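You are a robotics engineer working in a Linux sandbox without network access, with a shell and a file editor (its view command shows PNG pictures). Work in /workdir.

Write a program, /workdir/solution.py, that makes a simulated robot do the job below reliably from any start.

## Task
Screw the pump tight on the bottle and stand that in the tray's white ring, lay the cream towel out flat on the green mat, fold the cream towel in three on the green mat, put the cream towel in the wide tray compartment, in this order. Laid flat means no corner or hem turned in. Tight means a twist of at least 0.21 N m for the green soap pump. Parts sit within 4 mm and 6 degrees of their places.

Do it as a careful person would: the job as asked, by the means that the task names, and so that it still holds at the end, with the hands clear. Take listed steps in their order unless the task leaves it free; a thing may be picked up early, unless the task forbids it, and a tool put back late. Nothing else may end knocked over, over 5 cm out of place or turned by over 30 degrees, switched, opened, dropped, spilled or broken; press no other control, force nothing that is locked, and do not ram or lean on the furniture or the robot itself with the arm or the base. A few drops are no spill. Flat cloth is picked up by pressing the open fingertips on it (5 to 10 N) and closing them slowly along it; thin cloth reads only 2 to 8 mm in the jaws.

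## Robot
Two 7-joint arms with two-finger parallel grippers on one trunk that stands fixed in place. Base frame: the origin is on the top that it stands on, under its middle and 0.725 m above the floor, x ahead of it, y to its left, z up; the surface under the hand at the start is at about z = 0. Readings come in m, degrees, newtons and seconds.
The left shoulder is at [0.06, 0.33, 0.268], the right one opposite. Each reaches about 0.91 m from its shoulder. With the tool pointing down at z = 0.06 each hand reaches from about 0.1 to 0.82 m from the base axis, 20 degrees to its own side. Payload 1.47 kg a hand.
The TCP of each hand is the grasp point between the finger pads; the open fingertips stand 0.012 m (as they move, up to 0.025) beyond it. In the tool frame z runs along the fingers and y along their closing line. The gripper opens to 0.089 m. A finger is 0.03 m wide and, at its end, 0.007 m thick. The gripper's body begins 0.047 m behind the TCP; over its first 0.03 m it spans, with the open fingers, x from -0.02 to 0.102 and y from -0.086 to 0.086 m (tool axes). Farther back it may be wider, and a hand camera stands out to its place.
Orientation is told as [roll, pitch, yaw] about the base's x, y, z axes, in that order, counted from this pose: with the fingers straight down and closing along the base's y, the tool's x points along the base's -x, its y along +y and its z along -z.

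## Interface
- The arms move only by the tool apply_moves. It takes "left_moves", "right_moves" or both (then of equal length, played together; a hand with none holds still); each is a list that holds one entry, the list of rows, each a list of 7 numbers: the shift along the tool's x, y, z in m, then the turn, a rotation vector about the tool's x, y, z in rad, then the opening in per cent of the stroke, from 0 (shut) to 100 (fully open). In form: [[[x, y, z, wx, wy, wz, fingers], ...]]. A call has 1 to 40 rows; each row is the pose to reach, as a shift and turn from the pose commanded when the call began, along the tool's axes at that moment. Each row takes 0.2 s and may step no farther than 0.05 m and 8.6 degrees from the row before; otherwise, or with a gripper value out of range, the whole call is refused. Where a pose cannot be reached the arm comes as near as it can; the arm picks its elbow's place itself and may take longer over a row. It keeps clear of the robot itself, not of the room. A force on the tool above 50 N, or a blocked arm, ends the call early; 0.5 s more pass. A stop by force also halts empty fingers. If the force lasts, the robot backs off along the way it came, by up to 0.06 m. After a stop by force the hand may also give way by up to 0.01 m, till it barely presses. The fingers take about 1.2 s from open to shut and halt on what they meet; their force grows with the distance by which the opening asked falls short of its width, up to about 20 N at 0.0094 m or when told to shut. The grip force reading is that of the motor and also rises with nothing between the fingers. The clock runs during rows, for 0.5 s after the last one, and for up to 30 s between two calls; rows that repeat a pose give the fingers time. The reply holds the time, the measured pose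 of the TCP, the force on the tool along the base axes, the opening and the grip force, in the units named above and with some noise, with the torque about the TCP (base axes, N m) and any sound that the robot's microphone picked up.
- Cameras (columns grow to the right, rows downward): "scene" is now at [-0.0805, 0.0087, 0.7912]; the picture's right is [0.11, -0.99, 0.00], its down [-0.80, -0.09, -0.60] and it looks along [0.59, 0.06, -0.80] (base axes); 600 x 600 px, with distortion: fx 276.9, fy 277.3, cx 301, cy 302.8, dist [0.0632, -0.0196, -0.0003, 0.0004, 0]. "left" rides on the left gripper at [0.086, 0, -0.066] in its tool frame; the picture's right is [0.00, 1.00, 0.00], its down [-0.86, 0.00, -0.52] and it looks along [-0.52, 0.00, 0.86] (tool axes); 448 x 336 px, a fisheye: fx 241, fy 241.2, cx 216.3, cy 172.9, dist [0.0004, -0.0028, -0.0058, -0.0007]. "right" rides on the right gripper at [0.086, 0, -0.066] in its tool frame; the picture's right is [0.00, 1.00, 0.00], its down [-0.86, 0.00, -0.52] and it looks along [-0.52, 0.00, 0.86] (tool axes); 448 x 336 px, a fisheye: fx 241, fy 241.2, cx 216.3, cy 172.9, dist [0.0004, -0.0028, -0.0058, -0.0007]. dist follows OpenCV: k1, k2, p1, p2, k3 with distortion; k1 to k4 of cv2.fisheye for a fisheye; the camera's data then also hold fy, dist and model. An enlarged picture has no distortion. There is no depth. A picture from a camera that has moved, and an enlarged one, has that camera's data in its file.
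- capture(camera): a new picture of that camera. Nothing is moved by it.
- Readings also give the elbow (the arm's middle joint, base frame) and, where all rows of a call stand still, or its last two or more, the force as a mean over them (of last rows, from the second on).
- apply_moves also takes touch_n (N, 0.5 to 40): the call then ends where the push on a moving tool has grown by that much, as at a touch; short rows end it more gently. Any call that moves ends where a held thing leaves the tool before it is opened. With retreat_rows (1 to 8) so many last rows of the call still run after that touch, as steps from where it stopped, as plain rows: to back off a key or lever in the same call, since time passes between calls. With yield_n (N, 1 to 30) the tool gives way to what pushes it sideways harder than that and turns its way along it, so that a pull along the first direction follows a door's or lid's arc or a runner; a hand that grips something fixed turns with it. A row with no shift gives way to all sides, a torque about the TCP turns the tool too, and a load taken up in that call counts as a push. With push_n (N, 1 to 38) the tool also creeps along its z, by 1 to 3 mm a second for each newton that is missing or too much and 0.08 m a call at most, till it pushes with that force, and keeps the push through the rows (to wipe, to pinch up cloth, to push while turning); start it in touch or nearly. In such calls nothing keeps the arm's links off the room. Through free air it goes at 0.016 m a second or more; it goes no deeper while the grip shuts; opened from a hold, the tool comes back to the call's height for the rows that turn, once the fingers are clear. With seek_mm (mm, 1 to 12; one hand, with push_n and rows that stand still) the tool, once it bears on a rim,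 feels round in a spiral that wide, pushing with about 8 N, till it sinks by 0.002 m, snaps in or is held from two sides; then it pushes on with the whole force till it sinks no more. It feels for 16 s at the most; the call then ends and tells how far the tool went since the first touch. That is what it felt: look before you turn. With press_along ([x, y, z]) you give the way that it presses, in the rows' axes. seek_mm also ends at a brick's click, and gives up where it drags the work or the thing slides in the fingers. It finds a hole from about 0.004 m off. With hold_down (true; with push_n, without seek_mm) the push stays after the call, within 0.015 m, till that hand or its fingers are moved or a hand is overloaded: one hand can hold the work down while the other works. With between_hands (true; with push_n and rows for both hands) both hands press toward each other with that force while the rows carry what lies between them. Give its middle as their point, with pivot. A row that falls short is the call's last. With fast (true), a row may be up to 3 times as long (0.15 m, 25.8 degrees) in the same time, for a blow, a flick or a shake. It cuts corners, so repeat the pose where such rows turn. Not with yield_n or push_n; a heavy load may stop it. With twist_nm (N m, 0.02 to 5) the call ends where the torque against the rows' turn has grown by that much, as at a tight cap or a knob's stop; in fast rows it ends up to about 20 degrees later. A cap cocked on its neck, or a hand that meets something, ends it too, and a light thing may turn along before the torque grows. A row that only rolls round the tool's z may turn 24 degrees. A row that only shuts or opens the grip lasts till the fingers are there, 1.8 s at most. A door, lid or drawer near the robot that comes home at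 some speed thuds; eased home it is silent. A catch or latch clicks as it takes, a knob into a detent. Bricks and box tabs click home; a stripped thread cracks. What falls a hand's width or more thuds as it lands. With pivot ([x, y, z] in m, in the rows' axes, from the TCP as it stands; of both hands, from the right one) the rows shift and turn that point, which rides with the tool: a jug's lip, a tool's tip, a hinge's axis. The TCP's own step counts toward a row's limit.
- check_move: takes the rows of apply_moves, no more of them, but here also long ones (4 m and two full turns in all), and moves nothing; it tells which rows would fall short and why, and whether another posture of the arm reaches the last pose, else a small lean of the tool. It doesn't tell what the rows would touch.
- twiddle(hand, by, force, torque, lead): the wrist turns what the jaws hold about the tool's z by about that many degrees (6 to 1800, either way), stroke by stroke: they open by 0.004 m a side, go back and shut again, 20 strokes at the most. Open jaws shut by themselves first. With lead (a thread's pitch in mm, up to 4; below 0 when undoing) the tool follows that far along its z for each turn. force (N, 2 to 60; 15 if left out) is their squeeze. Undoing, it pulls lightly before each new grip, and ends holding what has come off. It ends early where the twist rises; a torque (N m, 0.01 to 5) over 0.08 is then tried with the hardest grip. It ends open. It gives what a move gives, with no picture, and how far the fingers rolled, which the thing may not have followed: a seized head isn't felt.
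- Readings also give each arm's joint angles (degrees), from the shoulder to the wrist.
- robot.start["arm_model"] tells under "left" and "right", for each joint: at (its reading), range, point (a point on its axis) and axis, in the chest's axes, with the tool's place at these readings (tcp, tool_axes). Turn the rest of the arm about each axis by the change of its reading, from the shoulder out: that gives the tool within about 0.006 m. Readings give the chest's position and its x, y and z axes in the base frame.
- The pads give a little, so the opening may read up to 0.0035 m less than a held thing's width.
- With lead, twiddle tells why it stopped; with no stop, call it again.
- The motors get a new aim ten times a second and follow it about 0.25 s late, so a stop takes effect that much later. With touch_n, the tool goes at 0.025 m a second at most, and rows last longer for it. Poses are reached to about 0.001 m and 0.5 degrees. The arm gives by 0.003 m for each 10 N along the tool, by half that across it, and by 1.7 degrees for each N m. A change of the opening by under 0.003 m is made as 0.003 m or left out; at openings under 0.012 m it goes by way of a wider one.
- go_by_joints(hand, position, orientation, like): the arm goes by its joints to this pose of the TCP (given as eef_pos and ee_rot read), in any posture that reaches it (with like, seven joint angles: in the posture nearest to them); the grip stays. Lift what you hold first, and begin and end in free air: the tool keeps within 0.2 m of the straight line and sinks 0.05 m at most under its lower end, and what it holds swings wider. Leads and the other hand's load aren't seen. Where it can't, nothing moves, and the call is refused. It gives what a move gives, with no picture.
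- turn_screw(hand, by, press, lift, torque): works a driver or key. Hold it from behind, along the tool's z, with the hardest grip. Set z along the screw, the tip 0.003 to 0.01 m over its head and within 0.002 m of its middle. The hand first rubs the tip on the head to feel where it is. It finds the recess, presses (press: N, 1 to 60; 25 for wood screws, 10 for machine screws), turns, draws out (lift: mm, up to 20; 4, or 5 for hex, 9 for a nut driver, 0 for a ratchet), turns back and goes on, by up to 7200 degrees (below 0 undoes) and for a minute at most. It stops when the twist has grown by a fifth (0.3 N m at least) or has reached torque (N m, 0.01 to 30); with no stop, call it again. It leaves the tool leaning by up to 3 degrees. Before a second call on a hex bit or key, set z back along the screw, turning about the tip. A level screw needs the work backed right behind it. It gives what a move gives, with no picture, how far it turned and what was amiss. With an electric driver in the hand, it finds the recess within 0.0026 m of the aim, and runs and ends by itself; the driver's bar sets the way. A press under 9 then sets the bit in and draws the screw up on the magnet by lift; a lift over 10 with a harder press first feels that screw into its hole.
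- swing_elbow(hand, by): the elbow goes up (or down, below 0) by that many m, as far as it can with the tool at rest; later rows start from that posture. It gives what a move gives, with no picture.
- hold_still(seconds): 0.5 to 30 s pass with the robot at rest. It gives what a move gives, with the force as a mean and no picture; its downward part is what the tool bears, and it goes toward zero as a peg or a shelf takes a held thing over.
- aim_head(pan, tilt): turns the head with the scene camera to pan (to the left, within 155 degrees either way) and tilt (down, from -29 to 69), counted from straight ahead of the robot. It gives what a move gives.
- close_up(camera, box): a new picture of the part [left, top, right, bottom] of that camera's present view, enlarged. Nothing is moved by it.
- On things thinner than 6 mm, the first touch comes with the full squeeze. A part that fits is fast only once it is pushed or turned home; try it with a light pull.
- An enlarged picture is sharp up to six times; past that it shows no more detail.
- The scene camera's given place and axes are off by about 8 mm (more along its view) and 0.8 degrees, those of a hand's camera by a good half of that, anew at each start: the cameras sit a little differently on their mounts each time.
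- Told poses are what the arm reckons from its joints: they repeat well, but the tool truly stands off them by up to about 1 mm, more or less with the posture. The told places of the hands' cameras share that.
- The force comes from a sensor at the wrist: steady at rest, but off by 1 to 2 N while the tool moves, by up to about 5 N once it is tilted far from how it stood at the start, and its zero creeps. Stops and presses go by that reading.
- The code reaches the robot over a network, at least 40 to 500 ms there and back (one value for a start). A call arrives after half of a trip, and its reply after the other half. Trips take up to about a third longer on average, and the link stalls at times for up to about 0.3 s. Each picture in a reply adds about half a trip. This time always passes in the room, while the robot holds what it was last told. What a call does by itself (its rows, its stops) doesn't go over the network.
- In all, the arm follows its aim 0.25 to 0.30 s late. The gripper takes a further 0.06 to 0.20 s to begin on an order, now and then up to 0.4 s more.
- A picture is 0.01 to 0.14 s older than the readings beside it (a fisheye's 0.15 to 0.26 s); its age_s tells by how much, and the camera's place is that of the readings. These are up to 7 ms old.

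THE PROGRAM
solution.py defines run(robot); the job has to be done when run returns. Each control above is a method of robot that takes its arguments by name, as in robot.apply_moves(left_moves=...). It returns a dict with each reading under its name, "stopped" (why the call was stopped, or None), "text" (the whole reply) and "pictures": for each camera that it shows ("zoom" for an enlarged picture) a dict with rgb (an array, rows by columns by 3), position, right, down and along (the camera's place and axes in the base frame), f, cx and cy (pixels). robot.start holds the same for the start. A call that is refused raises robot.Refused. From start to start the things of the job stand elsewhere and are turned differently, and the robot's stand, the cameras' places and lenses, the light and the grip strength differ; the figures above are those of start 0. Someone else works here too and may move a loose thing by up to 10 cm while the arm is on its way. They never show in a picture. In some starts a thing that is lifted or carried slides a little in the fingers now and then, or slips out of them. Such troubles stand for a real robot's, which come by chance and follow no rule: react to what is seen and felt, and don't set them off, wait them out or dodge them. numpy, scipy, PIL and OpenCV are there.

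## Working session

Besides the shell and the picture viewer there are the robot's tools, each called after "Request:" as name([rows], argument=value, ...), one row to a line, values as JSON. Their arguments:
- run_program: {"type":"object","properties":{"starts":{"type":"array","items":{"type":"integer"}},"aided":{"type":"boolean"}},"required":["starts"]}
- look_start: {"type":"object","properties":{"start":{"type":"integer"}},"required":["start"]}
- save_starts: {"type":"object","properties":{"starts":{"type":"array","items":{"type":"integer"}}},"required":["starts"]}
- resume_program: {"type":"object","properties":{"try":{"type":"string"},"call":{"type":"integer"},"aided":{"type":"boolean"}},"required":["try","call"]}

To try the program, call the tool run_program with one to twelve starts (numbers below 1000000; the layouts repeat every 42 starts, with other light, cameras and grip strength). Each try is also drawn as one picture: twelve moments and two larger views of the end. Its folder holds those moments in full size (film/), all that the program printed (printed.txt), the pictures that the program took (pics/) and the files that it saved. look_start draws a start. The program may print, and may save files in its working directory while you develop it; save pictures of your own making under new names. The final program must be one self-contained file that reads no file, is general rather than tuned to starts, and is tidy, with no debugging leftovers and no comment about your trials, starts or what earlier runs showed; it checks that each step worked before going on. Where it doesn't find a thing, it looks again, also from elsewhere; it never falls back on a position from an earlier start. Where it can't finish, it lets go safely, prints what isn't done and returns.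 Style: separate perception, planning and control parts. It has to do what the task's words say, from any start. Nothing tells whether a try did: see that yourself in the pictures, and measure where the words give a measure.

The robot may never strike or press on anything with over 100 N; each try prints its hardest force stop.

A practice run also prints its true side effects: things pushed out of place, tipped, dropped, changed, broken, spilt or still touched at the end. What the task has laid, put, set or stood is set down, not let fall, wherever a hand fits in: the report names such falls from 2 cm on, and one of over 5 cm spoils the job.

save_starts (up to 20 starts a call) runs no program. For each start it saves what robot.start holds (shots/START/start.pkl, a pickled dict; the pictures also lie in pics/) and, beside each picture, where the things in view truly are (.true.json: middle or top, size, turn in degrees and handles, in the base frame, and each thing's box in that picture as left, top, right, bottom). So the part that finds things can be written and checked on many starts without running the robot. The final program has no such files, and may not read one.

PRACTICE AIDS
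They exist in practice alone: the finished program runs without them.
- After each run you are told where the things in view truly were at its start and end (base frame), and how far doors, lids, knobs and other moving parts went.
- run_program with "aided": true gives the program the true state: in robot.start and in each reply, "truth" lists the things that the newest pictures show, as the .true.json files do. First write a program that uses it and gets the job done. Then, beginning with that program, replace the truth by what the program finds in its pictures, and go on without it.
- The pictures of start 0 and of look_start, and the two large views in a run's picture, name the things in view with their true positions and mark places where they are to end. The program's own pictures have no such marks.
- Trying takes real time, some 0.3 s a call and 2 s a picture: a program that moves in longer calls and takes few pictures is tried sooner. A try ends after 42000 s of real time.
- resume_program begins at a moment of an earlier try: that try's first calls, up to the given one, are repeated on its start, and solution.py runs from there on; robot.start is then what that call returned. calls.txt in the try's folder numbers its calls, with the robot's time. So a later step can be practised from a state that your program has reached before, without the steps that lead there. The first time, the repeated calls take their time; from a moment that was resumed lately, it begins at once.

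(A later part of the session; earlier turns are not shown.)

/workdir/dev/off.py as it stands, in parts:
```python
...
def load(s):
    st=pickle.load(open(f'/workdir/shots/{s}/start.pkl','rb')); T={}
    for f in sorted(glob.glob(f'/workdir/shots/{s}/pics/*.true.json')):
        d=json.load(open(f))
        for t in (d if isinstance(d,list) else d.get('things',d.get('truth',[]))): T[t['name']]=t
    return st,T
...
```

```bash
cd /workdir; cat src/60_towel.py src/45_eyes.py src/90_run.py src/00_head.py
```

```text
# ---------------------------------------------------------------- the job: the towel

class Cloth:
    """The hands' skills with the towel."""

    def __init__(self, rig, eyes):
        self.rig, self.eyes, self.room, self.chooser = rig, eyes, rig.planner.room, Chooser(rig.planner)
        self.seen = None

    def look(self, around, height):
        """The towel's outline, seen with the arms out of the way."""
        self.rig.rest_both()
        self.seen = self.eyes.find_towel(around, height)
        self.room.clutter.update(self.seen)
        return self.seen

    def still_there(self):
        if self.seen.has_moved(self.eyes.towel(self.seen.around, self.seen.height)):
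            raise Mishap("the towel has moved")

    def pinch(self, pinches, push=8):
        """Sets the fingertips of these hands on the cloth, then shuts them slowly along it."""
        rig = self.rig
        if not rig.follow({hand: [pinch.pose(0.055)] for hand, pinch in pinches.items()}, step=0.03,
                          grips={hand: percent(pinch.opening) for hand, pinch in pinches.items()}):
            raise Mishap("the hands don't get down to the towel")
        for hand, pinch in pinches.items():
            rig.move(hand, pinch.pose(0.008), step=0.004, touch_n=3)
            if "out of reach" in rig.reply["text"] and rig.tips(hand)[2] > pinch.point[2] + 0.016:
                rig.planner.bar(hand, rig.joints()[hand])
                self.room.misses = self.room.misses + [pinch.point]
                raise Mishap(f"the {hand} hand doesn't get down to the towel")
        for hand in pinches:
            for _ in range(3):
                grips = np.linspace(percent(rig.gap(hand)), 0, 2 + int(rig.gap(hand) / 0.016))
                down = (rig.pose(hand)[1].T @ -UP).tolist()
                if rig.set_fingers([hand], *[grips[0]] * 3, *grips, push_n=push, press_along=down):
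                    break
        rig.follow({hand: [(rig.pose(hand)[0] + UP * 0.008, rig.pose(hand)[1])] for hand in pinches})
        missed = [pinch.point for hand, pinch in pinches.items() if not rig.holds(hand)]
        self.room.misses = self.room.misses + missed if missed else []
        if missed:
            raise Mishap("the fingers closed on nothing")

    def let_go(self, hands, grip=50):
        rig = self.rig
        rig.set_fingers(hands, grip)
        rig.follow({hand: [(rig.pose(hand)[0] + UP * 0.08, rig.pose(hand)[1])] for hand in hands}, step=0.025)

    def carry(self, scripts, **options):
        """Moves hands that must get through and keep their hold on the cloth."""
        if not self.rig.follow(scripts, **options) or not all(map(self.rig.holds, scripts)):
            raise Mishap(self.rig.stopped() or "the towel was lost or a pose was out of reach")

    def take(self, plans, pinches):
        """Brings the hands over their places, one after the other, and pinches."""
        for hand in pinches:
            self.rig.begin(hand, [plans[hand]], check=False)
        if len(pinches) > 1:
            if not self.rig.in_reach({hand: plans[hand].poses[1:] for hand in HANDS}):
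                for hand in HANDS:
                    self.rig.planner.bar(hand, plans[hand].joints[0])
                raise Mishap("the arms would be in each other's way")
            self.still_there()
        self.pinch(pinches)

    def stretch(self, limit):
        """Draws the hands apart until the cloth is taut; gives the distance between the fingertips."""
        rig = self.rig
        between = rig.tips("left") - rig.tips("right")
        more = unit(between) * (limit - np.linalg.norm(between)) / 2
        rig.follow({hand: [(rig.pose(hand)[0] + more * SIDE[hand], rig.pose(hand)[1])] for hand in HANDS}, step=0.004, touch_n=3)
        return float(np.linalg.norm(rig.tips("left") - rig.tips("right")))

    def lay(self, lay, plans, widest):
        """Lifts the towel with both hands, draws it taut and lays it down."""
        self.carry({hand: plans[hand].poses[2:-3] for hand in HANDS}, step=0.035, smooth=True)
        wider = lay.site.along * (self.stretch(widest) - 0.002 - lay.span) / 2
        poses = {hand: [(position + wider * SIDE[hand], axes) for position, axes in plans[hand].poses[-3:]] for hand in HANDS}
        self.carry({hand: poses[hand][:2] for hand in HANDS}, step=0.02, smooth=True)
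        ends = {hand: poses[hand][2] for hand in HANDS}
        for hand, (position, axes) in ends.items():
            if self.room.tray.distance(position + axes[:, 2] * FINGER_REACH) < 0.036:
                ends[hand] = position + UP * TRAY_HEIGHT, axes
        self.carry({hand: [end] for hand, end in ends.items()}, step=0.01)
        self.let_go(HANDS)

    def slide_tray(self, goal):
        """Takes the tray by a wall, slides it towards a goal and looks where it is; False if it wasn't taken."""
        rig = self.rig
        ways = tray_slides(self.room, goal, self.seen)
        found = self.chooser.one([(0.0, None, hand, lambda: ways) for hand in HANDS], rig.joints())
        if not found:
            return False
        hand, taken = found[1], False
        plan = rig.begin(hand, found[2])
        pinch = ways[plan.index].pinch
        rig.carry(hand, pinch.pose(0.04), step=0.02, grip=percent(pinch.opening), rest=2)
        if rig.move(hand, plan.poses[1], step=0.004, touch_n=4):
            rig.set_fingers([hand], 20, 10, 0)
            taken = rig.holds(hand)
        if taken:
            rig.move(hand, plan.poses[2], step=0.004, step_angle=1.5, touch_n=20)
        self.let_go([hand], 35)
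        rig.rest_both()
        self.eyes.follow_tray(0.0)
        return taken

    def make_room(self):
        """Moves the tray a little aside where the flat towel would hardly fit beside it, and back where that was too far."""
        room = self.room
        home, goal = room.tray, roomier_tray(room)
        for _ in range(3):
            if not (goal and self.slide_tray(goal)) or np.linalg.norm(room.tray.centre - home.centre) < TRAY_SLIDE + 0.005:
                return
            goal = Box(goal.centre, room.tray.yaw, TRAY_SIZE)

    def homes(self):
        """The best sites (cost, box) for the flat towel, rated also by how well the arms can fold it there."""
        rated = []
        for cost, site in Sites(self.room, 0.025).best(TOWEL_SIZE)[:4]:
            ends = [folds(self.room, box, [Corner(point, 0.0) for point in box.corners()], FIRST_FLAP, LAYER)
                    for box in (site, site.facing(site.yaw + 180))]
            chosen = [self.chooser.two(choices, dict.fromkeys(HANDS, REST_POSTURE)) for choices in ends]
            rated.append((1.5 * cost - 0.6 * min(found[1]["left"].merit if found else -10.0 for found in chosen), site))
        least = min(cost for cost, _ in rated)
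        return [(cost - least, site) for cost, site in rated if cost < least + 4]

    def lay_by_hem(self, sites, places, hems):
        """Lays the towel out by one of the hems; gives the lay, that hem and the face that is up, or None if the arms can't."""
        choices = [choice for hem in hems for choice in hem_lays(self.room, sites, places, hem)]
        chosen = self.chooser.two(choices, self.rig.joints())
        if not chosen:
            return None
        (lay, hem, face), plans, pinches = chosen
        self.take(plans, pinches)
        self.lay(lay, plans, hem.length - 2 * SIDE_INSET + 0.02)
        return lay, hem, face

    def lay_by_diagonal(self, sites, corner):
        """Trails the towel from a corner, takes the corner that trails last, and lays it doubled; gives that corner, or None."""
        rig = self.rig
        found = self.chooser.one(trails(self.room, sites, corner), rig.joints())
        if not found:
            return None
        trail, hand, plans, ways = found
        plan = rig.begin(hand, plans)
        held, tail, chosen = ways[plan.index].pinch, corner, None
        self.still_there()
        self.pinch({hand: held})
        self.carry({hand: plan.poses[2:4]}, step=0.035, smooth=True, rest=3)
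        self.carry({hand: plan.poses[4:6]}, step=0.02, smooth=True)
        trailed = self.eyes.towel(trail.site.centre)
        if len(trailed.points):
            tail = trailed.far_end(at_height(rig.pose(hand)[0], 0.0), -trail.aside)
            if trail.is_whole(tail.point):
                choices = diagonal_lays(self.room, sites, trail, held, rig.pose(hand), tail)
                chosen = self.chooser.two(choices, rig.joints(), [hand])
        if chosen:
            self.take(*chosen[1:])
            self.lay(*chosen[:2], DIAGONAL_SPAN)
        else:
            top, axes = plan.poses[3]
            self.carry({hand: [(top, axes), (at_height(top, 0.33), axes), plan.poses[6]]}, step=0.03, smooth=True)
            self.let_go([hand])
            self.chooser.doubt += 0.5
        return tail

    def fold(self, boxes, flap, below):
        """Turns a flap over from the hardest of the ends that the boxes face, and gives that box.

        Gives None unless the arms can do them all."""
        options = [self.chooser.two(folds(self.room, box, self.seen.tips(box), flap, below), self.rig.joints()) for box in boxes]
        if not all(options):
            return None
        box, plans, pinches = min(options, key=lambda option: option[1]["left"].merit)
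        self.take(plans, pinches)
        self.carry({hand: plans[hand].poses[2:-2] for hand in HANDS}, step=0.015, step_angle=5)
        self.rig.set_fingers(HANDS, 25)
        self.rig.follow({hand: plans[hand].poses[-2:] for hand in HANDS}, step=0.012)
        return box

    def stow(self, packet):
        """Carries the folded towel into the compartment; False if no arm can."""
        ways = stow_ways(self.room, packet)
        found = self.chooser.one([(0.0, packet, hand, lambda: ways) for hand in HANDS], self.rig.joints())
        if not found:
            return False
        hand = found[1]
        plan = self.rig.begin(hand, found[2])
        self.still_there()
        self.pinch({hand: ways[plan.index].pinch}, 10)
        self.carry({hand: plan.poses[2:4]}, step=0.02, smooth=True)
        self.carry({hand: plan.poses[4:5]}, step=0.022, step_angle=5, smooth=True, rest=8)
        self.carry({hand: plan.poses[5:-1]}, step=0.012)
        self.rig.set_fingers([hand], 55)
        self.rig.move(hand, plan.poses[-1], step=0.02)
        return True

    def free_hands(self):
        """Lowers the towel onto the mat if it is held, and lets go."""
        rig = self.rig
        self.chooser.doubt += 0.7
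        holding = {hand: rig.pose(hand) for hand in HANDS if rig.holds(hand)}
        middle = np.mean([pose[0] for pose in holding.values()], 0) if holding else np.zeros(3)
        if middle[2] > 0.2:
            home = at_height(Sites(self.room, 0.05).best(DOUBLED_SIZE)[0][1].centre - middle, 0.0)
            rig.follow({hand: [(position + home, axes)] for hand, (position, axes) in holding.items()}, step=0.025, smooth=True)
        if middle[2] > 0.07:
            rig.follow({hand: [(at_height(rig.pose(hand)[0], 0.06), rig.pose(hand)[1])] for hand in holding}, step=0.025)
        low = [hand for hand in HANDS if rig.pose(hand)[0][2] < 0.3 or hand in holding]
        if low:
            self.let_go(low)


class Eyes:
    """Takes pictures, moving a hand's camera where that is needed, and hands them to the perception."""

    def __init__(self, rig):
        self.rig, self.planner, self.room = rig, rig.planner, rig.planner.room
        self.errors = {camera: np.zeros(6) for camera in MOUNT_ERROR}
        self.whole = {camera: (self._place(camera), Picture(data)) for camera, data in rig.reply["pictures"].items()}
        self.casts = {camera: colour_cast([picture]) for camera, (_, picture) in self.whole.items()}
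        self.glare = {camera: 20 * np.mean(picture.rgb.min(-1) > 245) for camera, (_, picture) in self.whole.items()}

    def _place(self, camera):
        return self.rig.pose(camera) if camera in HANDS else (np.zeros(3), np.eye(3))

    def _camera(self, camera):
        """The camera's last whole picture, as if it were taken from where the camera is now."""
        (then, then_axes), picture = self.whole[camera]
        now, axes = self._place(camera)
        return picture.carried(axes @ then_axes.T, now - axes @ then_axes.T @ then)

    def _capture(self, camera):
        picture = Picture(self.rig.robot.capture(camera=camera)["pictures"][camera], self.casts[camera])
        self.whole[camera] = self._place(camera), picture
        return picture

    def picture(self, camera, around=None, radius=None):
        """A picture from the calibrated camera; with `around`, enlarged on a ball of that radius about that point."""
        view = self._camera(camera)
        if around is None:
            return corrected(self._capture(camera), view.axes, self.errors[camera])
        height, width = view.rgb.shape[:2]
        half = min(view.f * np.arctan(radius / np.linalg.norm(around - view.position)), height / 2)
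        u, v = np.clip(view.project(around), half, np.array([width, height]) - half)
        box = [int(round(edge)) for edge in (u - half, v - half, u + half, v + half)]
        data = self.rig.robot.close_up(camera=camera, box=box)["pictures"]["zoom"]
        return corrected(Picture(data, self.casts[camera]), view.axes, self.errors[camera])

    def visit(self, hand, target, distance, yaws=range(0, 360, 30), slants=(0, 15, 30, 45)):
        """Brings a hand's camera to look at a target; False if the arm finds no such view."""
        views = list(itertools.product(yaws, slants, (1.0, 1.2)))
        scripts = [[viewpoint(target, yaw, distance * more, 90 - slant)] for yaw, slant, more in views]
        costs = [slant / 15 + 3 * (more - 1) for _, slant, more in views]
        try:
            self.rig.begin(hand, self.planner.one(hand, scripts, self.rig.joints(), costs))
        except Mishap:
            return False
        self.rig.settle(hand)
        return True

    def survey(self):
        """Finds the mat and the tray, and calibrates all cameras on the mat's edges."""
        rig, room = self.rig, self.room
        shots = [(camera, picture.axes, Picture(picture.data, self.casts[camera])) for camera, (_, picture) in self.whole.items()]

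        def shoot(camera):
            picture = self._capture(camera)
            shots.append((camera, picture.axes, picture))
        for hand in HANDS:
            rig.swing_to(hand, READY_POSTURE)
            shoot(hand)
            rig.rest(hand)
        shoot("scene")
        for pan in (None, 0, 45, -45):
            if pan is not None:
                rig.aim_head(pan, 55)
                shoot("scene")
            pictures = [shot[2] for shot in shots]
            mat, mat_seen = find_rectangle(pictures, MAT_SIZE, 0.0, MAT, [TABLE])
            tray, tray_seen = find_rectangle(pictures, TRAY_SIZE, 0.012, TRAY, [MAT, TABLE])
            if mat_seen > 0.3 and tray_seen > 0.6:
                break
        else:
            raise Failure("the mat or the tray is not in sight")
        room.mat, room.tray = mat, tray
        room.things["survey"] = np.array([[*tray.centre[:2], 0.0, 0.24]])
        target = at_height(mat.centre, 0.0) + [max(0.0, 0.25 - mat.centre[0]), 0, 0]
        for hand in HANDS:
            for yaw in (90, 180, 270):
                if self.visit(hand, target, 0.42, (yaw - 15, yaw, yaw + 15)):
                    shoot(hand)
            rig.rest(hand)
        del room.things["survey"]
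        self.casts = {camera: colour_cast([p for c, _, p in shots if c == camera]) for camera in MOUNT_ERROR}
        shots = [(camera, mount, Picture(picture.data, self.casts[camera])) for camera, mount, picture in shots]
        room.mat, self.errors = calibrate(shots, mat)
        self.overviews = [corrected(picture, mount, self.errors[camera]) for camera, mount, picture in shots]
        room.tray = refine_tray(self.overviews, tray)

    def search(self, name, spots, examine):
        """Looks down on each spot in turn, with either hand, until examine(hand, spot) finds the thing."""
        for distance, spot in itertools.product((0.36, 0.46), spots):
            for hand in sorted(HANDS, key=lambda h: self.glare[h] - self.rig.holds(h) - SIDE[h] * (spot[1] - 0.03)):
                self.rig.rest(OTHER[hand])
                if self.visit(hand, spot, distance):
                    found = examine(hand, self.room.floor(spot))
                    if found is not None:
                        return found
        raise Failure(f"the {name} is nowhere to be seen")

    def ring_near(self, hand, spot, reach):
        spot = at_height(spot, TRAY_FLOOR)
        ring, plain = find_circles(self.picture(hand, spot, reach + 0.04), spot, reach, [RING_CIRCLE])
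        return ring if plain > 0.4 else None

    def neck_near(self, hand, foot, circles=NECK_CIRCLES, least=0.35):
        """The foot of the open bottle, seen from close above."""
        foot = self.room.floor(foot)
        foot, plain = find_circles(self.picture(hand, foot + UP * NECK_HEIGHT, 0.04), foot, 0.018, circles)
        return foot if plain > least else None

    def bottle_near(self, hand, spot):
        foot, plain = find_circles(self.picture(hand, spot, 0.19), spot, 0.17, BOTTLE_CIRCLES)
        if plain < 0.1 or not self.visit(hand, foot + UP * NECK_HEIGHT, 0.22):
            return None
        first, facing = self.neck_near(hand, foot), bearing(-self.rig.pose(hand)[1][:, 0])
        if first is None or not self.visit(hand, first + UP * NECK_HEIGHT, 0.22, facing + np.array([180, 150, 210]), (0, 15)):
            return first
        second = self.neck_near(hand, first)
        return None if second is None else (first + second) / 2

    def pump_near(self, hand, spot, with_bottle):
        for green in green_spots(self.picture(hand), spot, 0.3)[:3]:
            pump = PumpView(self.picture(hand, green, 0.07)).find(self.room.floor(green)[2], with_bottle)
            if pump.match > 0.65:
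                return pump
        return None

    def pump_view(self, hand, pump):
        return PumpView(self.picture(hand, pump.collar + pump.stem * 0.016, 0.042))

    def hidden(self, picture, camera):
        """Tells which points the robot's own parts hide from a camera."""
        joints = self.rig.joints()
        parts = [POLE_BALLS + [0, 0, 0, 0.012], [[0.06, 0.33 * side, 0.0, 0.08] for side in (1, -1)], [[0, 0, 0.0, 0.052]]]
        parts += [np.column_stack([self.planner.arms[hand].balls(joints[hand][None])[0], BALL_RADII + 0.008])
                  for hand in HANDS if hand != camera]
        balls = np.vstack(parts)
        balls = balls[np.linalg.norm(balls[:, :3] - picture.position, axis=1) > 0.15]
        return lambda points: behind_balls(picture.position, points, balls)

    def free_spots(self, radius):
        """Places in the wide compartment and on the mat with nothing on the floor around them."""
        room = self.room
        view = TopView(self.picture("scene"), (room.mat.centre + room.tray.centre) / 2, 0.5, 0.005)
        bare = ndimage.distance_transform_edt(ndimage.binary_closing(view.kind == MAT, iterations=2)) * view.cell
        in_tray = compartment(room.tray).world([-0.085, 0.0, 0.085], [0, 0, 0], TRAY_FLOOR)
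        on_mat = [spot for spot in view.points[::12, ::12][bare[::12, ::12] > radius] if room.mat.distance(spot) < 0]
        spots = list(in_tray) + sorted(on_mat, key=lambda spot: np.linalg.norm(spot - [0.45, 0, 0]))[:4]
        return [spot for spot in spots
                if all(np.linalg.norm(thing[0, :2] - spot[:2]) > radius + 0.035 for thing in room.things.values())]

    def follow_tray(self, tolerance=0.01):
        """Looks whether the tray is still where it was, and takes its new place if not."""
        room, pictures = self.room, [self.picture("scene")]
        tray, seen = find_rectangle(pictures, TRAY_SIZE, 0.012, TRAY, [MAT, TABLE])
        tray = refine_tray(pictures, Box(tray.centre, room.tray.yaw + wrap(tray.yaw - room.tray.yaw, 180), TRAY_SIZE))
        if seen > 0.5 and np.linalg.norm(tray.corners() - room.tray.corners(), axis=1).max() > tolerance:
            room.set_tray(tray)

    def pump_at_ring(self):
        """Whether the head sees the pump upright over the ring, or can't see that place."""
        collar = self.room.tray.world(*RING_IN_TRAY, TRAY_FLOOR + COLLAR_SEATED + 0.012)
        picture = self.picture("scene", collar, 0.08)
        view = TopView(picture, collar, 0.025, 0.001, collar[2])
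        unseen = self.hidden(picture, "scene")(view.points) | ~view.colours.any(-1)
        return np.sum(view.kind == PUMP) * view.cell ** 2 > 1.5e-4 or unseen.any()

    def towel(self, around, height=0.004):
        """The towel's outline, as the head sees it around a place."""
        around, mat, tray = at_height(around, 0.0), self.room.mat, self.room.tray
        picture = self.picture("scene", around, TOWEL_VIEW)
        return Outline(picture, around, height, self.hidden(picture, "scene"),
                       lambda points: (mat.distance(points) < 0.02) | (tray.distance(points) < 0))

    def find_towel(self, first, height):
        """Looks for the towel at a place, then round about, and has it in the middle of the view."""
        mat, tray = self.room.mat, self.room.tray
        for around in (first, mat.centre, tray.centre, *mat.grid(2, 2)):
            seen = self.towel(around, height)
            if seen.share > 0.08:
                middle = seen.points.mean(0)
                return seen if np.linalg.norm(middle - around) < 0.15 else self.towel(middle, height)
        raise Failure("the towel is nowhere to be seen")


# ---------------------------------------------------------------- the job as a whole

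def run(robot):
    rig = Rig(robot, Planner(robot.start, Room()))
    eyes = Eyes(rig)
    dispenser, laundry = Dispenser(rig, eyes), Laundry(Cloth(rig, eyes))
    try:
        eyes.survey()
        dispenser.run()
        laundry.run(dispenser.keep)
    except Exception as trouble:        # whatever it is, nothing may stay in the hands
        print(f"giving up: {trouble}; not done:", ", ".join(dispenser.undone() + laundry.undone()) or "clearing the hands")
        for hand in sorted(HANDS, key=rig.gap):
            with contextlib.suppress(Failure):
                rig.set_down(hand)
"""Screws the pump on the bottle, stands it in the ring, then flattens, folds and stows the towel.

Parts, in this order: geometry, perception, planning, control, and the job itself.
Lengths are in metres; angles are in degrees, except for joint vectors (radians).
"""
import contextlib
import itertools
import re

import cv2
import numpy as np
from scipy import ndimage, optimize
from scipy.spatial.transform import Rotation

HANDS = ("left", "right")
OTHER = {"left": "right", "right": "left"}
SIDE = {"left": 1.0, "right": -1.0}
UP = np.array([0.0, 0.0, 1.0])
TOOL_DOWN = np.diag([-1.0, 1.0, -1.0])
STROKE = 0.089
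TOWEL_SIZE = np.array([0.418, 0.257])
CAMERA_IN_TOOL = np.array([0.086, 0.0, -0.066])
SIGHT_PITCH = 17.0          # from the tool's z to the middle of the view that the fingers leave free


class Failure(Exception):
    """A step could not be done."""


class Mishap(Failure):
    """An attempt went wrong in a way that a fresh look and another attempt may mend."""
```

```bash
cd /workdir; cat dev/seq.py; cat dev/stowed.py; ls; ls tries 2>/dev/null | tail -5
```

```text
# seq.py run start out [first last size cols]: the head's wide zooms of a clean try, as top views with the outline found
import sys,os
exec(open('/workdir/dev/off.py').read())
def zooms(d):
    out=[]
    for f in sorted(glob.glob(d+'/pics/*_zoom.json'),key=lambda f:int(os.path.basename(f).split('_')[0])):
        j=json.load(open(f))
        if j['position'][2]<0.7 or j['position'][0]>0.05 or j['f']>1100: continue
        j['rgb']=cv2.imread(f[:-4]+'png')[:,:,::-1].copy(); out.append((int(os.path.basename(f).split('_')[0]),j))
    return out
def cast_of(d):
    P=[]
    for f in sorted(glob.glob(d+'/pics/*_scene.json'))[:2]:
        j=json.load(open(f)); j['rgb']=cv2.imread(f[:-4]+'png')[:,:,::-1].copy(); P.append(Picture(j))
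    return colour_cast(P)
def outline(j,cast,mat):
    p=Picture(j,cast)
    return Outline(p,mat.centre,0.004,lambda P:behind_balls(p.position,P,(POLE_BALLS+[0,0,0,0.012])[:-2]),lambda P:mat.distance(P)<0.02)
def tile(n,o,size,half=0.34):
    im=np.clip(o.view.colours*210/np.percentile(o.view.colours,96),0,255).astype(np.uint8)[::-1,::-1,::-1].copy(); N=len(im)
    px=lambda c:tuple(int(N-1-v) for v in((np.array(c)[:2]-o.view.origin[:2])/o.view.cell)[::-1])
    for c in o.corners: cv2.line(im,px(c.point),px(c.point+heading(c.inward)*0.02),(0,0,255) if c.clean else (255,0,255),2)
    r=int(half/o.view.cell); im=cv2.resize(im[N//2-r:N//2+r,N//2-r:N//2+r],(size,size),interpolation=cv2.INTER_AREA)
    t=f'{n} {o.share:.2f}'
    if len(o.points) and o.share>0.85: b=o.rectangle(); t+=f' s{1000*o.shortfall(Box(b.centre,b.yaw,TOWEL_SIZE)):.0f}'
    cv2.putText(im,t,(2,12),0,0.45,(0,255,255),1); return im
if __name__=='__main__':
    run,s,out=sys.argv[1:4]; a,b,size,cols=[int(x) for x in sys.argv[4:8]] or (0,9999,250,6)
    d=f'/workdir/runs/{run}_start{s}'; mat=true_room(load(int(s)%42)[1]).mat; cast=cast_of(d); T=[]; last=None
    for n,j in zooms(d):
        if not a<=n<=b: continue
        o=outline(j,cast,mat)
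        if last is not None and (o.mask^last).sum()*o.view.cell**2<0.003: continue
        last=o.mask; T.append(tile(n,o,size))
    T+=[np.zeros_like(T[0])]*(-len(T)%cols)
    cv2.imwrite(out,np.vstack([np.hstack(T[i:i+cols]) for i in range(0,len(T),cols)]))
# stowed.py run out starts...: the head's zooms on the compartment, with the outline as the program sees it
import sys,re
src_=open('/workdir/dev/seq.py').read(); exec(src_[:src_.index("if __name__")])
END={296:(.341,-.32,-10),297:(.507,-.098,-179),301:(.576,-.113,110),303:(.458,-.331,80),307:(.201,.057,-1),310:(.315,-.344,75),313:(.492,-.16,-30),315:(.347,-.335,-112),317:(.525,-.12,-176),323:(.382,-.501,178),329:(.548,-.037,74),332:(.259,.097,75)}
def centre_of(j):
    p=Picture(j); ray=p.axes@[(j['rgb'].shape[1]/2-j['cx'])/j['f'],(j['rgb'].shape[0]/2-j['cy'])/j['f'],1]; return p.position-ray*p.position[2]/ray[2]
def in_tray(d,s):
    e=END[s]; tray=Box(e[:2],e[2],TRAY_SIZE); comp=compartment(tray); cast=cast_of(d); mat=true_room(load(s%42)[1]).mat; last=None
    for n,j in zooms(d):
        if np.linalg.norm(centre_of(j)-comp.centre)>0.05: continue
        p=Picture(j,cast); o=Outline(p,comp.centre,0.0164,lambda P:behind_balls(p.position,P,(POLE_BALLS+[0,0,0,0.012])[:-2]),lambda P:(mat.distance(P)<0.02)|(tray.distance(P)<0))
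        if not len(o.points) or comp.distance(o.points.mean(0))>0 or (last and n-last<8): continue
        last=n; yield n,o,comp
if __name__=='__main__':
    T=[]; size=300
    for s in map(int,sys.argv[3:]):
        for n,o,comp in in_tray(f'/workdir/runs/{sys.argv[1]}_start{s}',s):
            G=comp.world(*np.meshgrid(np.linspace(-.2,.2,size),np.linspace(.15,-.15,size*3//4)),0.0164); im=o.view.picture.sample(G)
            im=np.clip(im*215/np.percentile(im,96),0,255).astype(np.uint8)[:,:,::-1].copy()
            for u,v in comp.local(o.points[::2]): cv2.circle(im,(int((u+.2)/.4*size),int((.15-v)/.4*size)),0,(0,0,255),-1)
            b=o.rectangle(); t=f'{s}/{n} {o.share:.2f} {b.size[0]*1000:.0f}x{b.size[1]*1000:.0f} f{o.share*TOWEL_SIZE.prod()/b.size.prod():.2f} d{comp.distance(o.points).max()*1000:.0f}'
            cv2.putText(im,t,(2,12),0,0.45,(0,0,0),3); cv2.putText(im,t,(2,12),0,0.45,(0,255,255),1); T.append(im)
    cols=5; T+=[np.zeros_like(T[0])]*(-len(T)%cols)
    cv2.imwrite(sys.argv[2],np.vstack([np.hstack(T[i:i+cols]) for i in range(0,len(T),cols)]))
__pycache__
dev
geo.py
m1.py
mk.sh
mont.py
pics
runs
s2.py
shots
solution.py
src
start0
survey.py
tile.py
v
```

```bash
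cd /workdir; cat dev/clut.py; cat dev/tm.sh; sed -n 1,200p dev/tmock.py
```

```text
# clut.py run out starts...: rebuilds the survey from a try's pictures and draws the clutter map
import sys,re
src_=open('/workdir/dev/seq.py').read(); exec(src_[:src_.index("if __name__")])
def survey_of(d,s):
    f0=f'/tmp/surv_{os.path.basename(d)}.pkl'; room=true_room(load(s%42)[1])
    if not os.path.exists(f0):
        shots=[]
        for f in sorted(glob.glob(d+'/pics/*.json'),key=lambda f:int(os.path.basename(f).split('_')[0])):
            cam=os.path.basename(f)[:-5].split('_')[1]
            if cam=='zoom': break
            j=json.load(open(f)); j['rgb']=cv2.imread(f[:-4]+'png')[:,:,::-1].copy(); shots.append((cam,Picture(j).axes,Picture(j)))
        casts={c:colour_cast([p for k,_,p in shots if k==c]) for c in MOUNT_ERROR}
        shots=[(c,m,Picture(p.data,casts[c])) for c,m,p in shots]
        mat,err=calibrate(shots,room.mat); ov=[corrected(p,m,err[c]) for c,m,p in shots]
        tray=refine_tray(ov,room.tray)
        pickle.dump(((mat.centre,mat.yaw,mat.size),(tray.centre,tray.yaw,tray.size),[(p.data,p.cast) for p in ov],err,[c for c,_,_ in shots]),open(f0,'wb'))
    m,t,ov,err,cams=pickle.load(open(f0,'rb')); room.mat,room.tray=Box(*m),Box(*t); ov=[Picture(*p) for p in ov]
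    def head(j): p=Picture(j,ov[cams.index('scene')].cast); return corrected(p,p.axes,err['scene'])
    return room,ov,head,cams
if __name__=='__main__':
    T=[]
    for a in sys.argv[2:]:
        run,s=a.split(':'); d=f'/workdir/runs/{run}_start{s}'; room,ov,head,cams=survey_of(d,int(s))
        C=Clutter(room.mat,room.tray,ov); n,j=zooms(d)[0]; p=head(j)
        C.update(Outline(p,room.mat.centre,0.004,lambda P:behind_balls(p.position,P,(POLE_BALLS+[0,0,0,0.012])[:-2]),lambda P:room.mat.distance(P)<0.02))
        sc=[q for q,c in zip(ov,cams) if c=='scene'][-1]; v=TopView(sc,room.mat.centre,0.42,0.00225); im=np.clip(v.colours*200/np.percentile(v.colours,96),0,255).astype(np.uint8)[:,:,::-1].copy()
        F=C.distance(v.points); m=(F<0).astype(np.uint8); im[m!=cv2.erode(m,np.ones((3,3),np.uint8))]=(0,0,255)
        im=im[::-1,::-1].copy(); cv2.putText(im,a,(2,12),0,0.5,(0,255,255),1); T.append(im)
    cols=4; T+=[np.zeros_like(T[0])]*(-len(T)%cols)
    cv2.imwrite(sys.argv[1],np.vstack([np.hstack(T[i:i+cols]) for i in range(0,len(T),cols)]))
#!/bin/bash
# tm.sh seed starts... : dry runs on two cores
export OMP_NUM_THREADS=1 OPENBLAS_NUM_THREADS=1; cd /workdir; seed=$1; shift; a=(); b=(); i=0
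for s in "$@"; do if ((i%2)); then a+=($s); else b+=($s); fi; ((i++)); done
python3 dev/tmock.py $seed "${a[@]}" > /tmp/a.txt 2>&1 & python3 dev/tmock.py $seed "${b[@]}" > /tmp/b.txt 2>&1; wait; cat /tmp/a.txt /tmp/b.txt | sort -n | cut -c1-330
# dry run of the towel job on the kinematic mock: tmock.py seed start...
exec(open('/workdir/dev/mock.py').read())
import time,warnings; warnings.filterwarnings('ignore')
def dry(s,seed):
    m,rig,eyes,cl,T=setup(s); room=rig.planner.room; rng=np.random.default_rng(s+1000*seed)
    room.clutter=c=Clutter(room.mat,room.tray,eyes.overviews); c.free|=eyes.hidden(eyes.overviews[0],'scene')(c.view.points); c._measure(); c.update=lambda o:None
    G={}
    def ft(*a): room.set_tray(G.pop('g',room.tray))
    eyes.follow_tray=ft; st0=cl.slide_tray
    def slide(goal):
        G['g']=goal; n=m.n; r=st0(goal); out.append(f'slide{r} {goal.yaw-t0.yaw:.0f}'); return r
    cl.slide_tray=slide
    h=Box(T['cream towel']['centre'],rng.uniform(0,360),[1,1])
    eyes.poly=h.world(np.array([0.14,0.06,0.0,-0.07,-0.1,-0.1,-0.07,0,0.06]),np.array([0,0.08,0.1,0.08,0.03,-0.03,-0.08,-0.1,-0.08]))
    out=[]; jit=lambda b:Box(b.centre+rng.normal(0,0.006,3),b.yaw+rng.normal(0,2),b.size)
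    lay0,carry0,fold0=cl.lay,cl.carry,cl.fold; S=dict(n=0)
    def lay(l,plans,st):
        lay0(l,plans,st); b=jit(l.site); sg=np.sign(l.onward@b.across)
        if st==DIAGONAL_SPAN:
            eyes.poly=b.world(np.array([0.23,0.11,0,-0.11,-0.23]),sg*np.array([0.11,-0.10,-0.032,-0.10,0.11])); k=rng.choice([0,4]); eyes.seam=(eyes.poly[2],0.2*eyes.poly[2]+0.8*eyes.poly[k]); out.append(f'M{l.site.yaw:.0f}')
        else:
            eyes.seam=None; S['n']+=1; eyes.poly=b.corners(); k=''
            if S['n']==1:
                i=rng.integers(4); P=b.corners(); eyes.poly=np.vstack([P[:i],P[i]+unit(P[i-1]-P[i])*0.05,P[i]+unit(P[(i+1)%4]-P[i])*0.05,P[i+1:]])
            else: k=f" off{room.mat.distance(l.site.corners()).max()*1000:.0f} tr{room.tray.distance(l.site.grid(30,30)).min()*1000:.0f} cl{room.clutter.distance(l.site.grid(30,30)).min()*1000:.0f}"
            out.append(f"{'L' if l.site.size[0]>0.3 else 's'}({l.first_yaw:.0f}>{l.first_yaw+l.swivel:.0f} m{plans['left'].merit:.1f}{k})")
    def carry(scripts,**k):
        carry0(scripts,**k)
        if len(scripts)==1 and k.get('step')==0.02 and k.get('smooth') and job.folds==0:
            (hd,(a,b)),=scripts.items(); u=unit(at_height(b[0]-a[0],0)); t=Box(a[0]-u*0.04,bearing(u),[1,1])
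            eyes.poly=t.world(np.array([0,0.08,0.25,0.25,0.08]),np.array([0,-0.08,-0.03,0.03,0.08])); eyes.seam=None; out.append('trail-'+hd[0])
    def fold(boxes,flap,below):
        b=fold0(boxes,flap,below)
        if b: eyes.poly=Box(b.world(-flap/2,0),b.yaw,[b.size[0]-flap,b.size[1]]).corners()
        out.append(f'fold{b.yaw%360:.0f}' if b else 'NOFOLD'); return b
    stow0=cl.stow
    def stow(p):
        r=stow0(p); c=compartment(room.tray); eyes.poly=Box(c.centre,c.yaw,p.size).corners(); out.append('stow'); return r
    cl.stow=stow
    cl.lay,cl.carry,cl.fold=lay,carry,fold; job=Laundry(cl); worst=0; rig.tolerance=0.012
    try:
        t0=room.tray; c0=Sites(room,0.025).best(TOWEL_SIZE)[0][0]; t=time.time(); job.prepare(); out.append(f'prep{time.time()-t:.0f}s c{c0:.1f}')
        if room.tray is not t0: out.append(f'SLID{(room.tray.centre-t0.centre)[:2].round(3)} c{Sites(room,0.025).best(TOWEL_SIZE)[0][0]:.1f}')
        for i in range(12):
            t=time.time()
            try: job.step(); done=job.stowed
            except Mishap as e: out.append(f'MISHAP({str(e)[-12:]} {m.short[-1:]})'); cl.free_hands(); done=False
            worst=max(worst,time.time()-t)
            if done: out.append('stowed'); break
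        else: out.append('UNFINISHED')
    except Failure as e: out.append(f'FAIL {e}')
    print(s,f't={m.t:.0f} cpu={worst:.1f}',' '.join(out),flush=True)
if __name__=='__main__':
    for s in sys.argv[2:]: dry(int(s),int(sys.argv[1]))
```

```bash
cd /workdir; python3 dev/stowed.py 028 /tmp/st.png 313 317; cat runs/028_start317/printed.txt | head -20; cat runs/028_start313/printed.txt | head; python3 - <<'E'
import json,glob
for s in (29,11):
    f=glob.glob(f'/workdir/shots/{s}/pics/*scene*.true.json') or glob.glob(f'/workdir/shots/{s}/*scene*.true.json')
    for t in json.load(open(f[0])) if isinstance(json.load(open(f[0])),list) else json.load(open(f[0])).get('things',[]): print(s,{k:v for k,v in t.items() if k!='box'})
E
```

```text
trying the towel again: the fingers closed on nothing
giving up: the towel could not be laid flat, folded and stowed; not done: laying the towel flat, folding it in three, putting it in the tray
29 {'name': 'washstand tray', 'centre': [0.382, -0.501, 0.01], 'size': [0.26, 0.32, 0.02], 'yaw': 178.0, 'tilt': 0, 'foot_top_z': [0.0, 0.02]}
29 {'name': 'ribbed bottle', 'centre': [0.354, -0.57, 0.051], 'size': [0.05, 0.05, 0.09], 'yaw': 178.0, 'tilt': 0, 'foot_top_z': [0.006, 0.096]}
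29 {'name': 'green soap pump', 'centre': [0.361, -0.442, 0.02], 'size': [0.029, 0.029, 0.094], 'yaw': 94.0, 'tilt': 90, 'foot_top_z': [0.001, 0.039]}
29 {'name': 'cream towel', 'centre': [0.431, -0.162, 0.019], 'corners': [[0.544, -0.283, 0.005], [0.558, -0.197, 0.004], [0.395, -0.051, 0.01], [0.325, -0.198, 0.007]], 'top_z': 0.059, 'own_corners': [[0.325, -0.198, 0.007], [0.415, -0.258, 0.023], [0.544, -0.283, 0.005], [0.348, -0.164, 0.059]], 'lies_open': 0.32}
29 {'name': 'green mat', 'top': [0.385, -0.18, 0.0], 'size': [0.5, 0.4], 'yaw': -90.0}
29 {'name': 'wide tray compartment', 'top': [0.347, -0.499, 0.005], 'size': [0.178, 0.306], 'yaw': 178.0}
29 {'name': 'blank module', 'centre': [0.285, 0.092, 0.016], 'size': [0.022, 0.045, 0.032], 'yaw': -87.0, 'tilt': 0, 'foot_top_z': [0.0, 0.032]}
29 {'name': 'blue barred rocker', 'centre': [0.375, 0.133, 0.021], 'size': [0.021, 0.044, 0.008], 'yaw': -90.0, 'tilt': 0, 'foot_top_z': [0.017, 0.025]}
29 {'name': 'red switch module', 'centre': [0.285, 0.148, 0.018], 'size': [0.022, 0.045, 0.036], 'yaw': -92.0, 'tilt': 0, 'foot_top_z': [0.0, 0.036]}
29 {'name': 'red barred rocker', 'centre': [0.375, 0.185, 0.021], 'size': [0.021, 0.044, 0.008], 'yaw': -90.0, 'tilt': 0, 'foot_top_z': [0.017, 0.025]}
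29 {'name': 'rocker board', 'centre': [0.375, 0.185, 0.011], 'size': [0.15, 0.064, 0.021], 'yaw': -90.0, 'tilt': 0, 'foot_top_z': [0.0, 0.021]}
29 {'name': 'yellow switch module', 'centre': [0.287, 0.204, 0.018], 'size': [0.022, 0.045, 0.036], 'yaw': -86.0, 'tilt': 0, 'foot_top_z': [0.0, 0.036]}
29 {'name': 'yellow barred rocker', 'centre': [0.375, 0.237, 0.021], 'size': [0.021, 0.044, 0.008], 'yaw': -90.0, 'tilt': 0, 'foot_top_z': [0.017, 0.025]}
29 {'name': 'socket guard', 'centre': [0.21, 0.17, 0.011], 'size': [0.04, 0.04, 0.021], 'yaw': -105.0, 'tilt': 0, 'foot_top_z': [0.0, 0.021]}
11 {'name': 'washstand tray', 'centre': [0.227, 0.002, 0.01], 'size': [0.26, 0.32, 0.02], 'yaw': 171.0, 'tilt': 0, 'foot_top_z': [0.0, 0.02]}
11 {'name': 'ribbed bottle', 'centre': [0.191, -0.063, 0.051], 'size': [0.05, 0.05, 0.09], 'yaw': 171.0, 'tilt': 0, 'foot_top_z': [0.006, 0.096]}
11 {'name': 'green soap pump', 'centre': [0.214, 0.063, 0.02], 'size': [0.029, 0.029, 0.094], 'yaw': 88.0, 'tilt': 90, 'foot_top_z': [0.001, 0.039]}
11 {'name': 'cream towel', 'centre': [0.595, 0.026, 0.019], 'corners': [[0.444, -0.04, 0.005], [0.535, -0.087, 0.003], [0.712, 0.025, 0.021], [0.613, 0.139, 0.008]], 'top_z': 0.055, 'own_corners': [[0.595, 0.136, 0.006], [0.522, 0.061, 0.005], [0.444, -0.04, 0.005], [0.62, 0.104, 0.055]], 'lies_open': 0.31}
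11 {'name': 'green mat', 'top': [0.52, 0.015, 0.0], 'size': [0.5, 0.4], 'yaw': -180.0}
11 {'name': 'wide tray compartment', 'top': [0.193, 0.008, 0.005], 'size': [0.178, 0.306], 'yaw': 171.0}
11 {'name': 'green soap pump head', 'centre': [0.15, 0.072, 0.018], 'handles': [[0.143, 0.066, 0.021]], 'moves': 'slides', 'axis': [1.0, -0.05, -0.01], 'now': -0.0, 'shut_open': [0.0, 0.009]}
11 {'name': 'blank module', 'centre': [0.792, 0.115, 0.016], 'size': [0.022, 0.045, 0.032], 'yaw': -177.0, 'tilt': 0, 'foot_top_z': [0.0, 0.032]}
```

View /tmp/st.png

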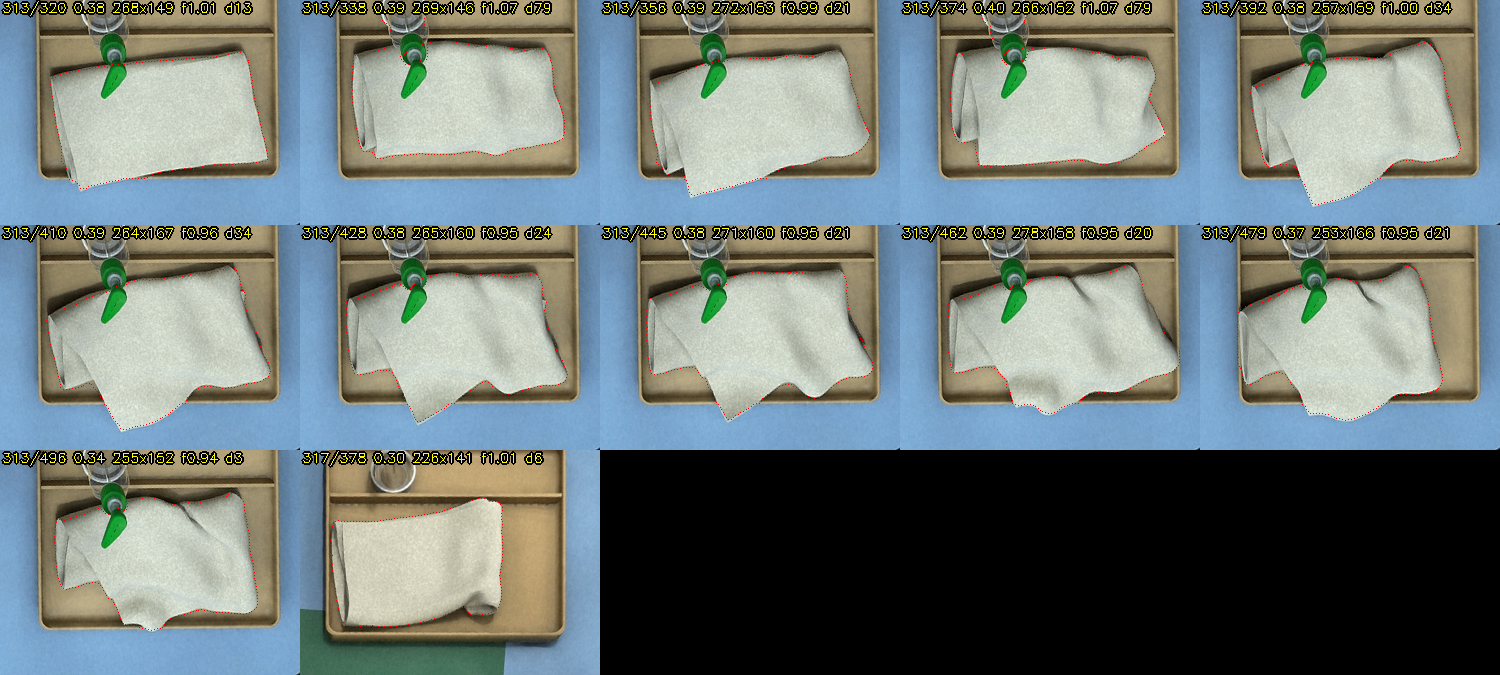

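```bash
cd /workdir; sed -n 352,382p runs/028_start317/calls.txt | cut -c1-260; ls runs/028_start317/pics | sort -n | awk -F_ '$1>=345 && $1<=380' | grep png | tr '\n' ' '; ls runs/028_start317
```

```text
352 893.1 s apply_moves
353 898.6 s apply_moves
354 899.6 s apply_moves
355 905.7 s apply_moves
356 911.7 s apply_moves
357 912.0 s close_up
358 920.8 s apply_moves
359 922.4 s apply_moves
360 924.0 s apply_moves
361 926.3 s go_by_joints
362 926.6 s close_up
363 927.0 s close_up
364 931.6 s go_by_joints
365 931.8 s check_move
366 932.1 s close_up
367 933.9 s apply_moves
368 936.8 s apply_moves
369 942.2 s apply_moves
370 943.2 s apply_moves
371 948.9 s apply_moves
372 955.1 s apply_moves
373 955.4 s close_up
374 964.2 s apply_moves
375 966.1 s apply_moves
376 967.7 s apply_moves
377 970.7 s go_by_joints
378 971.0 s close_up
379 971.4 s close_up
380 977.1 s go_by_joints
381 979.5 s go_by_joints
382 979.8 s check_move
347_zoom.png 360_zoom.png 361_zoom.png 362_scene.png 365_zoom.png 377_zoom.png 378_zoom.png calls.txt
film
film.png
pics
printed.txt
solution.py
```

```bash
cd /workdir; cat src/40_rig.py; diff runs/028_start317/solution.py solution.py && echo same
```

```text
# ---------------------------------------------------------------- control

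def percent(opening):
    return float(np.clip(100 * opening / STROKE, 0, 100))


def tip_reach(opening):
    """How far the fingertips stand beyond the TCP."""
    return float(np.interp(opening, [0, 0.03, 0.058, 0.08, 0.089], [0.025, 0.0245, 0.0215, 0.0160, 0.012]))


class Rig:
    """The robot, commanded in the base frame."""

    def __init__(self, robot, planner):
        self.robot, self.planner = robot, planner
        self.reply, self.tolerance = robot.start, 0.0
        self.grip = {hand: 100.0 if self.gap(hand) > 0.02 else 0.0 for hand in HANDS}

    def pose(self, hand):
        return np.array(self.reply[hand + "_eef_pos"]), axes_from_reading(self.reply[hand + "_ee_rot"])

    def tips(self, hand):
        position, axes = self.pose(hand)
        return position + axes[:, 2] * tip_reach(self.gap(hand))

    def gap(self, hand):
        return self.reply[hand + "_finger_gap"]

    def holds(self, hand):
        return self.grip[hand] == 0 and self.gap(hand) > 0.0015

    def force(self, hand):
        return np.array(self.reply[hand + "_force"])

    def torque(self, hand):
        return np.array(self.reply[hand + "_wrist_torque"])

    def joints(self):
        return {hand: np.radians(self.reply[hand + "_joint angles"]) for hand in HANDS}

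    def stopped(self):
        return self.reply["stopped"] or ""

    def lost_hold(self):
        return "left the tool" in self.stopped()

    def falls_short(self, text):
        """Whether a reply tells of rows that are out of reach by more than the tolerance."""
        misses = [float(m) + float(degrees) / 500 for m, degrees in re.findall(r"short by ([\d.]+) m and ([\d.]+) degrees", text)]
        return ("out of reach" in text or "fall short" in text) and max(misses, default=1.0) >= self.tolerance

    def aim_head(self, pan, tilt):
        self.reply = self.robot.aim_head(pan=pan, tilt=tilt)

    def wait(self, seconds):
        self.reply = self.robot.hold_still(seconds=seconds)

    def send(self, rows, **options):
        """Plays rows that are given in the tool frames; False if the call ended early."""
        try:
            self.reply = self.robot.apply_moves(**{hand + "_moves": [r] for hand, r in rows.items()}, **options)
        except self.robot.Refused as refusal:
            raise Mishap(f"the robot refused a move: {refusal}") from refusal
        for hand, r in rows.items():
            self.grip[hand] = r[-1][6]
        return not (self.stopped() or self.falls_short(self.reply["text"]))

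    def _rows(self, hand, poses, grip):
        (origin, axes), rows, last = self.pose(hand), [], np.zeros(3)
        for position, target in poses:
            spin = Rotation.from_matrix(axes.T @ target).as_rotvec()
            if np.linalg.norm(spin - last) > np.pi:
                spin -= 2 * np.pi * unit(spin)
            rows.append([*map(float, axes.T @ (position - origin)), *map(float, spin), grip])
            last = spin
        return rows

    def follow(self, scripts, step=0.04, step_angle=7.5, grips=None, rest=0, smooth=False, **options):
        """Takes each hand through its list of poses, together; False if they didn't get through."""
        ways = {hand: [self.pose(hand)] + list(poses) for hand, poses in scripts.items()}
        counts = [max(steps_between(way[i], way[i + 1], step, step_angle) for way in ways.values())
                  for i in range(len(next(iter(scripts.values()))))]
        tracks = {hand: [pose for a, b, n in zip(way, way[1:], counts) for pose in interpolate(a, b, n)] + way[-1:] * rest
                  for hand, way in ways.items()}
        if smooth:
            tracks = {hand: smoothed(ways[hand][0], track) for hand, track in tracks.items()}
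        grips = {**self.grip, **(grips or {})}
        first, holding, alarms = 0, list(filter(self.holds, scripts)), 0
        while first < max(map(len, tracks.values())):
            part = {hand: track[first:first + 40] for hand, track in tracks.items()}
            if self.send({hand: self._rows(hand, poses, grips[hand]) for hand, poses in part.items()}, **options):
                first += 40
            elif self.lost_hold() and all(map(self.holds, holding)) and alarms < 3:
                off = sum(np.linalg.norm([p - self.pose(hand)[0] for p, _ in poses], axis=1) for hand, poses in part.items())
                first, alarms = first + int(off.argmin()), alarms + 1
            else:
                return False
        return True

    def move(self, hand, *poses, grip=None, **options):
        return self.follow({hand: poses}, grips=None if grip is None else {hand: grip}, **options)

    def carry(self, hand, *poses, **options):
        """Moves a hand that must get through, and must keep what it holds."""
        if not self.move(hand, *poses, **options):
            raise Mishap(self.stopped() or "a pose was out of reach")

    def shift(self, hand, offset, **options):
        position, axes = self.pose(hand)
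        return self.move(hand, (position + offset, axes), **options)

    def set_fingers(self, hands, *grips, **options):
        """Opens or shuts through the given openings (per cent) with the tools at rest."""
        return self.send({hand: [[0.0] * 6 + [float(g)] for g in grips] for hand in hands}, **options)

    def in_reach(self, scripts):
        """Whether the robot itself expects to get through these poses."""
        rows = {hand + "_moves": [self._rows(hand, poses, self.grip[hand])] for hand, poses in scripts.items()}
        try:
            return not self.falls_short(self.robot.check_move(**rows)["text"])
        except self.robot.Refused:
            return True

    def _swing(self, hand, posture):
        for q in self.planner.legs(hand, self.joints()[hand], posture):
            tcp, axes = self.planner.arms[hand].forward(q[None])[:2]
            try:
                self.reply = self.robot.go_by_joints(hand=hand, position=tcp[0].tolist(), like=np.degrees(q).tolist(),
                                                     orientation=reading_from_axes(axes[0]).tolist())
            except self.robot.Refused:
                return False
            if self.stopped():
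                raise Mishap(self.stopped())
        return True

    def swing_to(self, hand, posture, ignore=()):
        """Goes by the joints to a posture, in free air."""
        if np.abs(posture - self.joints()[hand]).max() < 0.02:
            return True
        for detour in (False, True):
            route = self.planner.route(hand, posture, self.joints(), ignore, detour, self.holds(hand))
            if not route or all(self._swing(hand, q) for q in route):
                return bool(route)
        self.planner.bar(hand, posture)
        return False

    def begin(self, hand, plans, ignore=(), check=True):
        """Brings the hand to the first pose of the best plan that it can go through with, and gives that plan."""
        for plan in plans[:1] + plans[1:24:4]:
            if self.swing_to(hand, plan.joints[0], ignore):
                if not check or len(plan.poses) == 1 or self.in_reach({hand: plan.poses[1:]}):
                    return plan
        raise Mishap(f"the {hand} arm finds no way")

    def rest(self, hand):
        return self.swing_to(hand, REST_POSTURE)

    def rest_both(self):
        """Takes both arms out of the head's view; arms that are in each other's way are first drawn up and apart."""
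        for _ in range(4):
            if all([self.rest(hand) for hand in HANDS + HANDS[:1]][1:]):
                return
            for hand in HANDS:
                position, axes = self.pose(hand)
                if np.abs(self.joints()[hand] - REST_POSTURE).max() > 0.1:
                    raised = at_height(position, max(position[2], 0.25))
                    self.move(hand, (raised, axes))
                    plumb = Rotation.align_vectors([-UP], [axes[:, 2]])[0].as_matrix() @ axes
                    self.move(hand, ((raised + [0.45, 0.15 * SIDE[hand], 0.35]) / 2, plumb))
        raise Failure("the arms can't be taken out of the way")

    def settle(self, hand):
        """Lets the hand stand for as long as its camera lags."""
        self.set_fingers([hand], self.grip[hand])

    def set_down(self, hand, lowest=0.02):
        """Lowers what a hand holds until it meets something, lets go and lifts the hand."""
        if self.holds(hand):
            position, axes = self.pose(hand)
            self.move(hand, (at_height(position, lowest), axes), step=0.003, touch_n=2.5)
        self.set_fingers([hand], 50, 100)
        position, axes = self.pose(hand)
        if position[2] < 0.2:
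            back = position - axes[:, 2] * 0.06
            self.move(hand, (back, axes), (at_height(back, max(back[2], 0.22)), axes), step=0.03)


same
```

```bash
cd /workdir; python3 dev/seq.py 028 317 /tmp/q.png 300 400 330 4; grep -n "" runs/028_start317/calls.txt | awk '{print $4}' | sed -n 215,330p | uniq -c | tr '\n' ' ' | sed 's/  */ /g'
```

```text
 1 apply_moves 1 close_up 1 go_by_joints 10 apply_moves 2 go_by_joints 1 close_up 1 go_by_joints 1 close_up 3 go_by_joints 1 check_move 1 close_up 12 apply_moves 3 go_by_joints 2 close_up 2 go_by_joints 1 check_move 1 close_up 12 apply_moves 2 go_by_joints 2 close_up 3 go_by_joints 1 check_move 1 close_up 9 apply_moves 3 go_by_joints 2 close_up 4 go_by_joints 1 check_move 1 close_up 9 apply_moves 3 go_by_joints 2 close_up 1 capture 1 go_by_joints 1 check_move 1 close_up 9 apply_moves 1 go_by_joints 2 close_up 1 go_by_joints 
```

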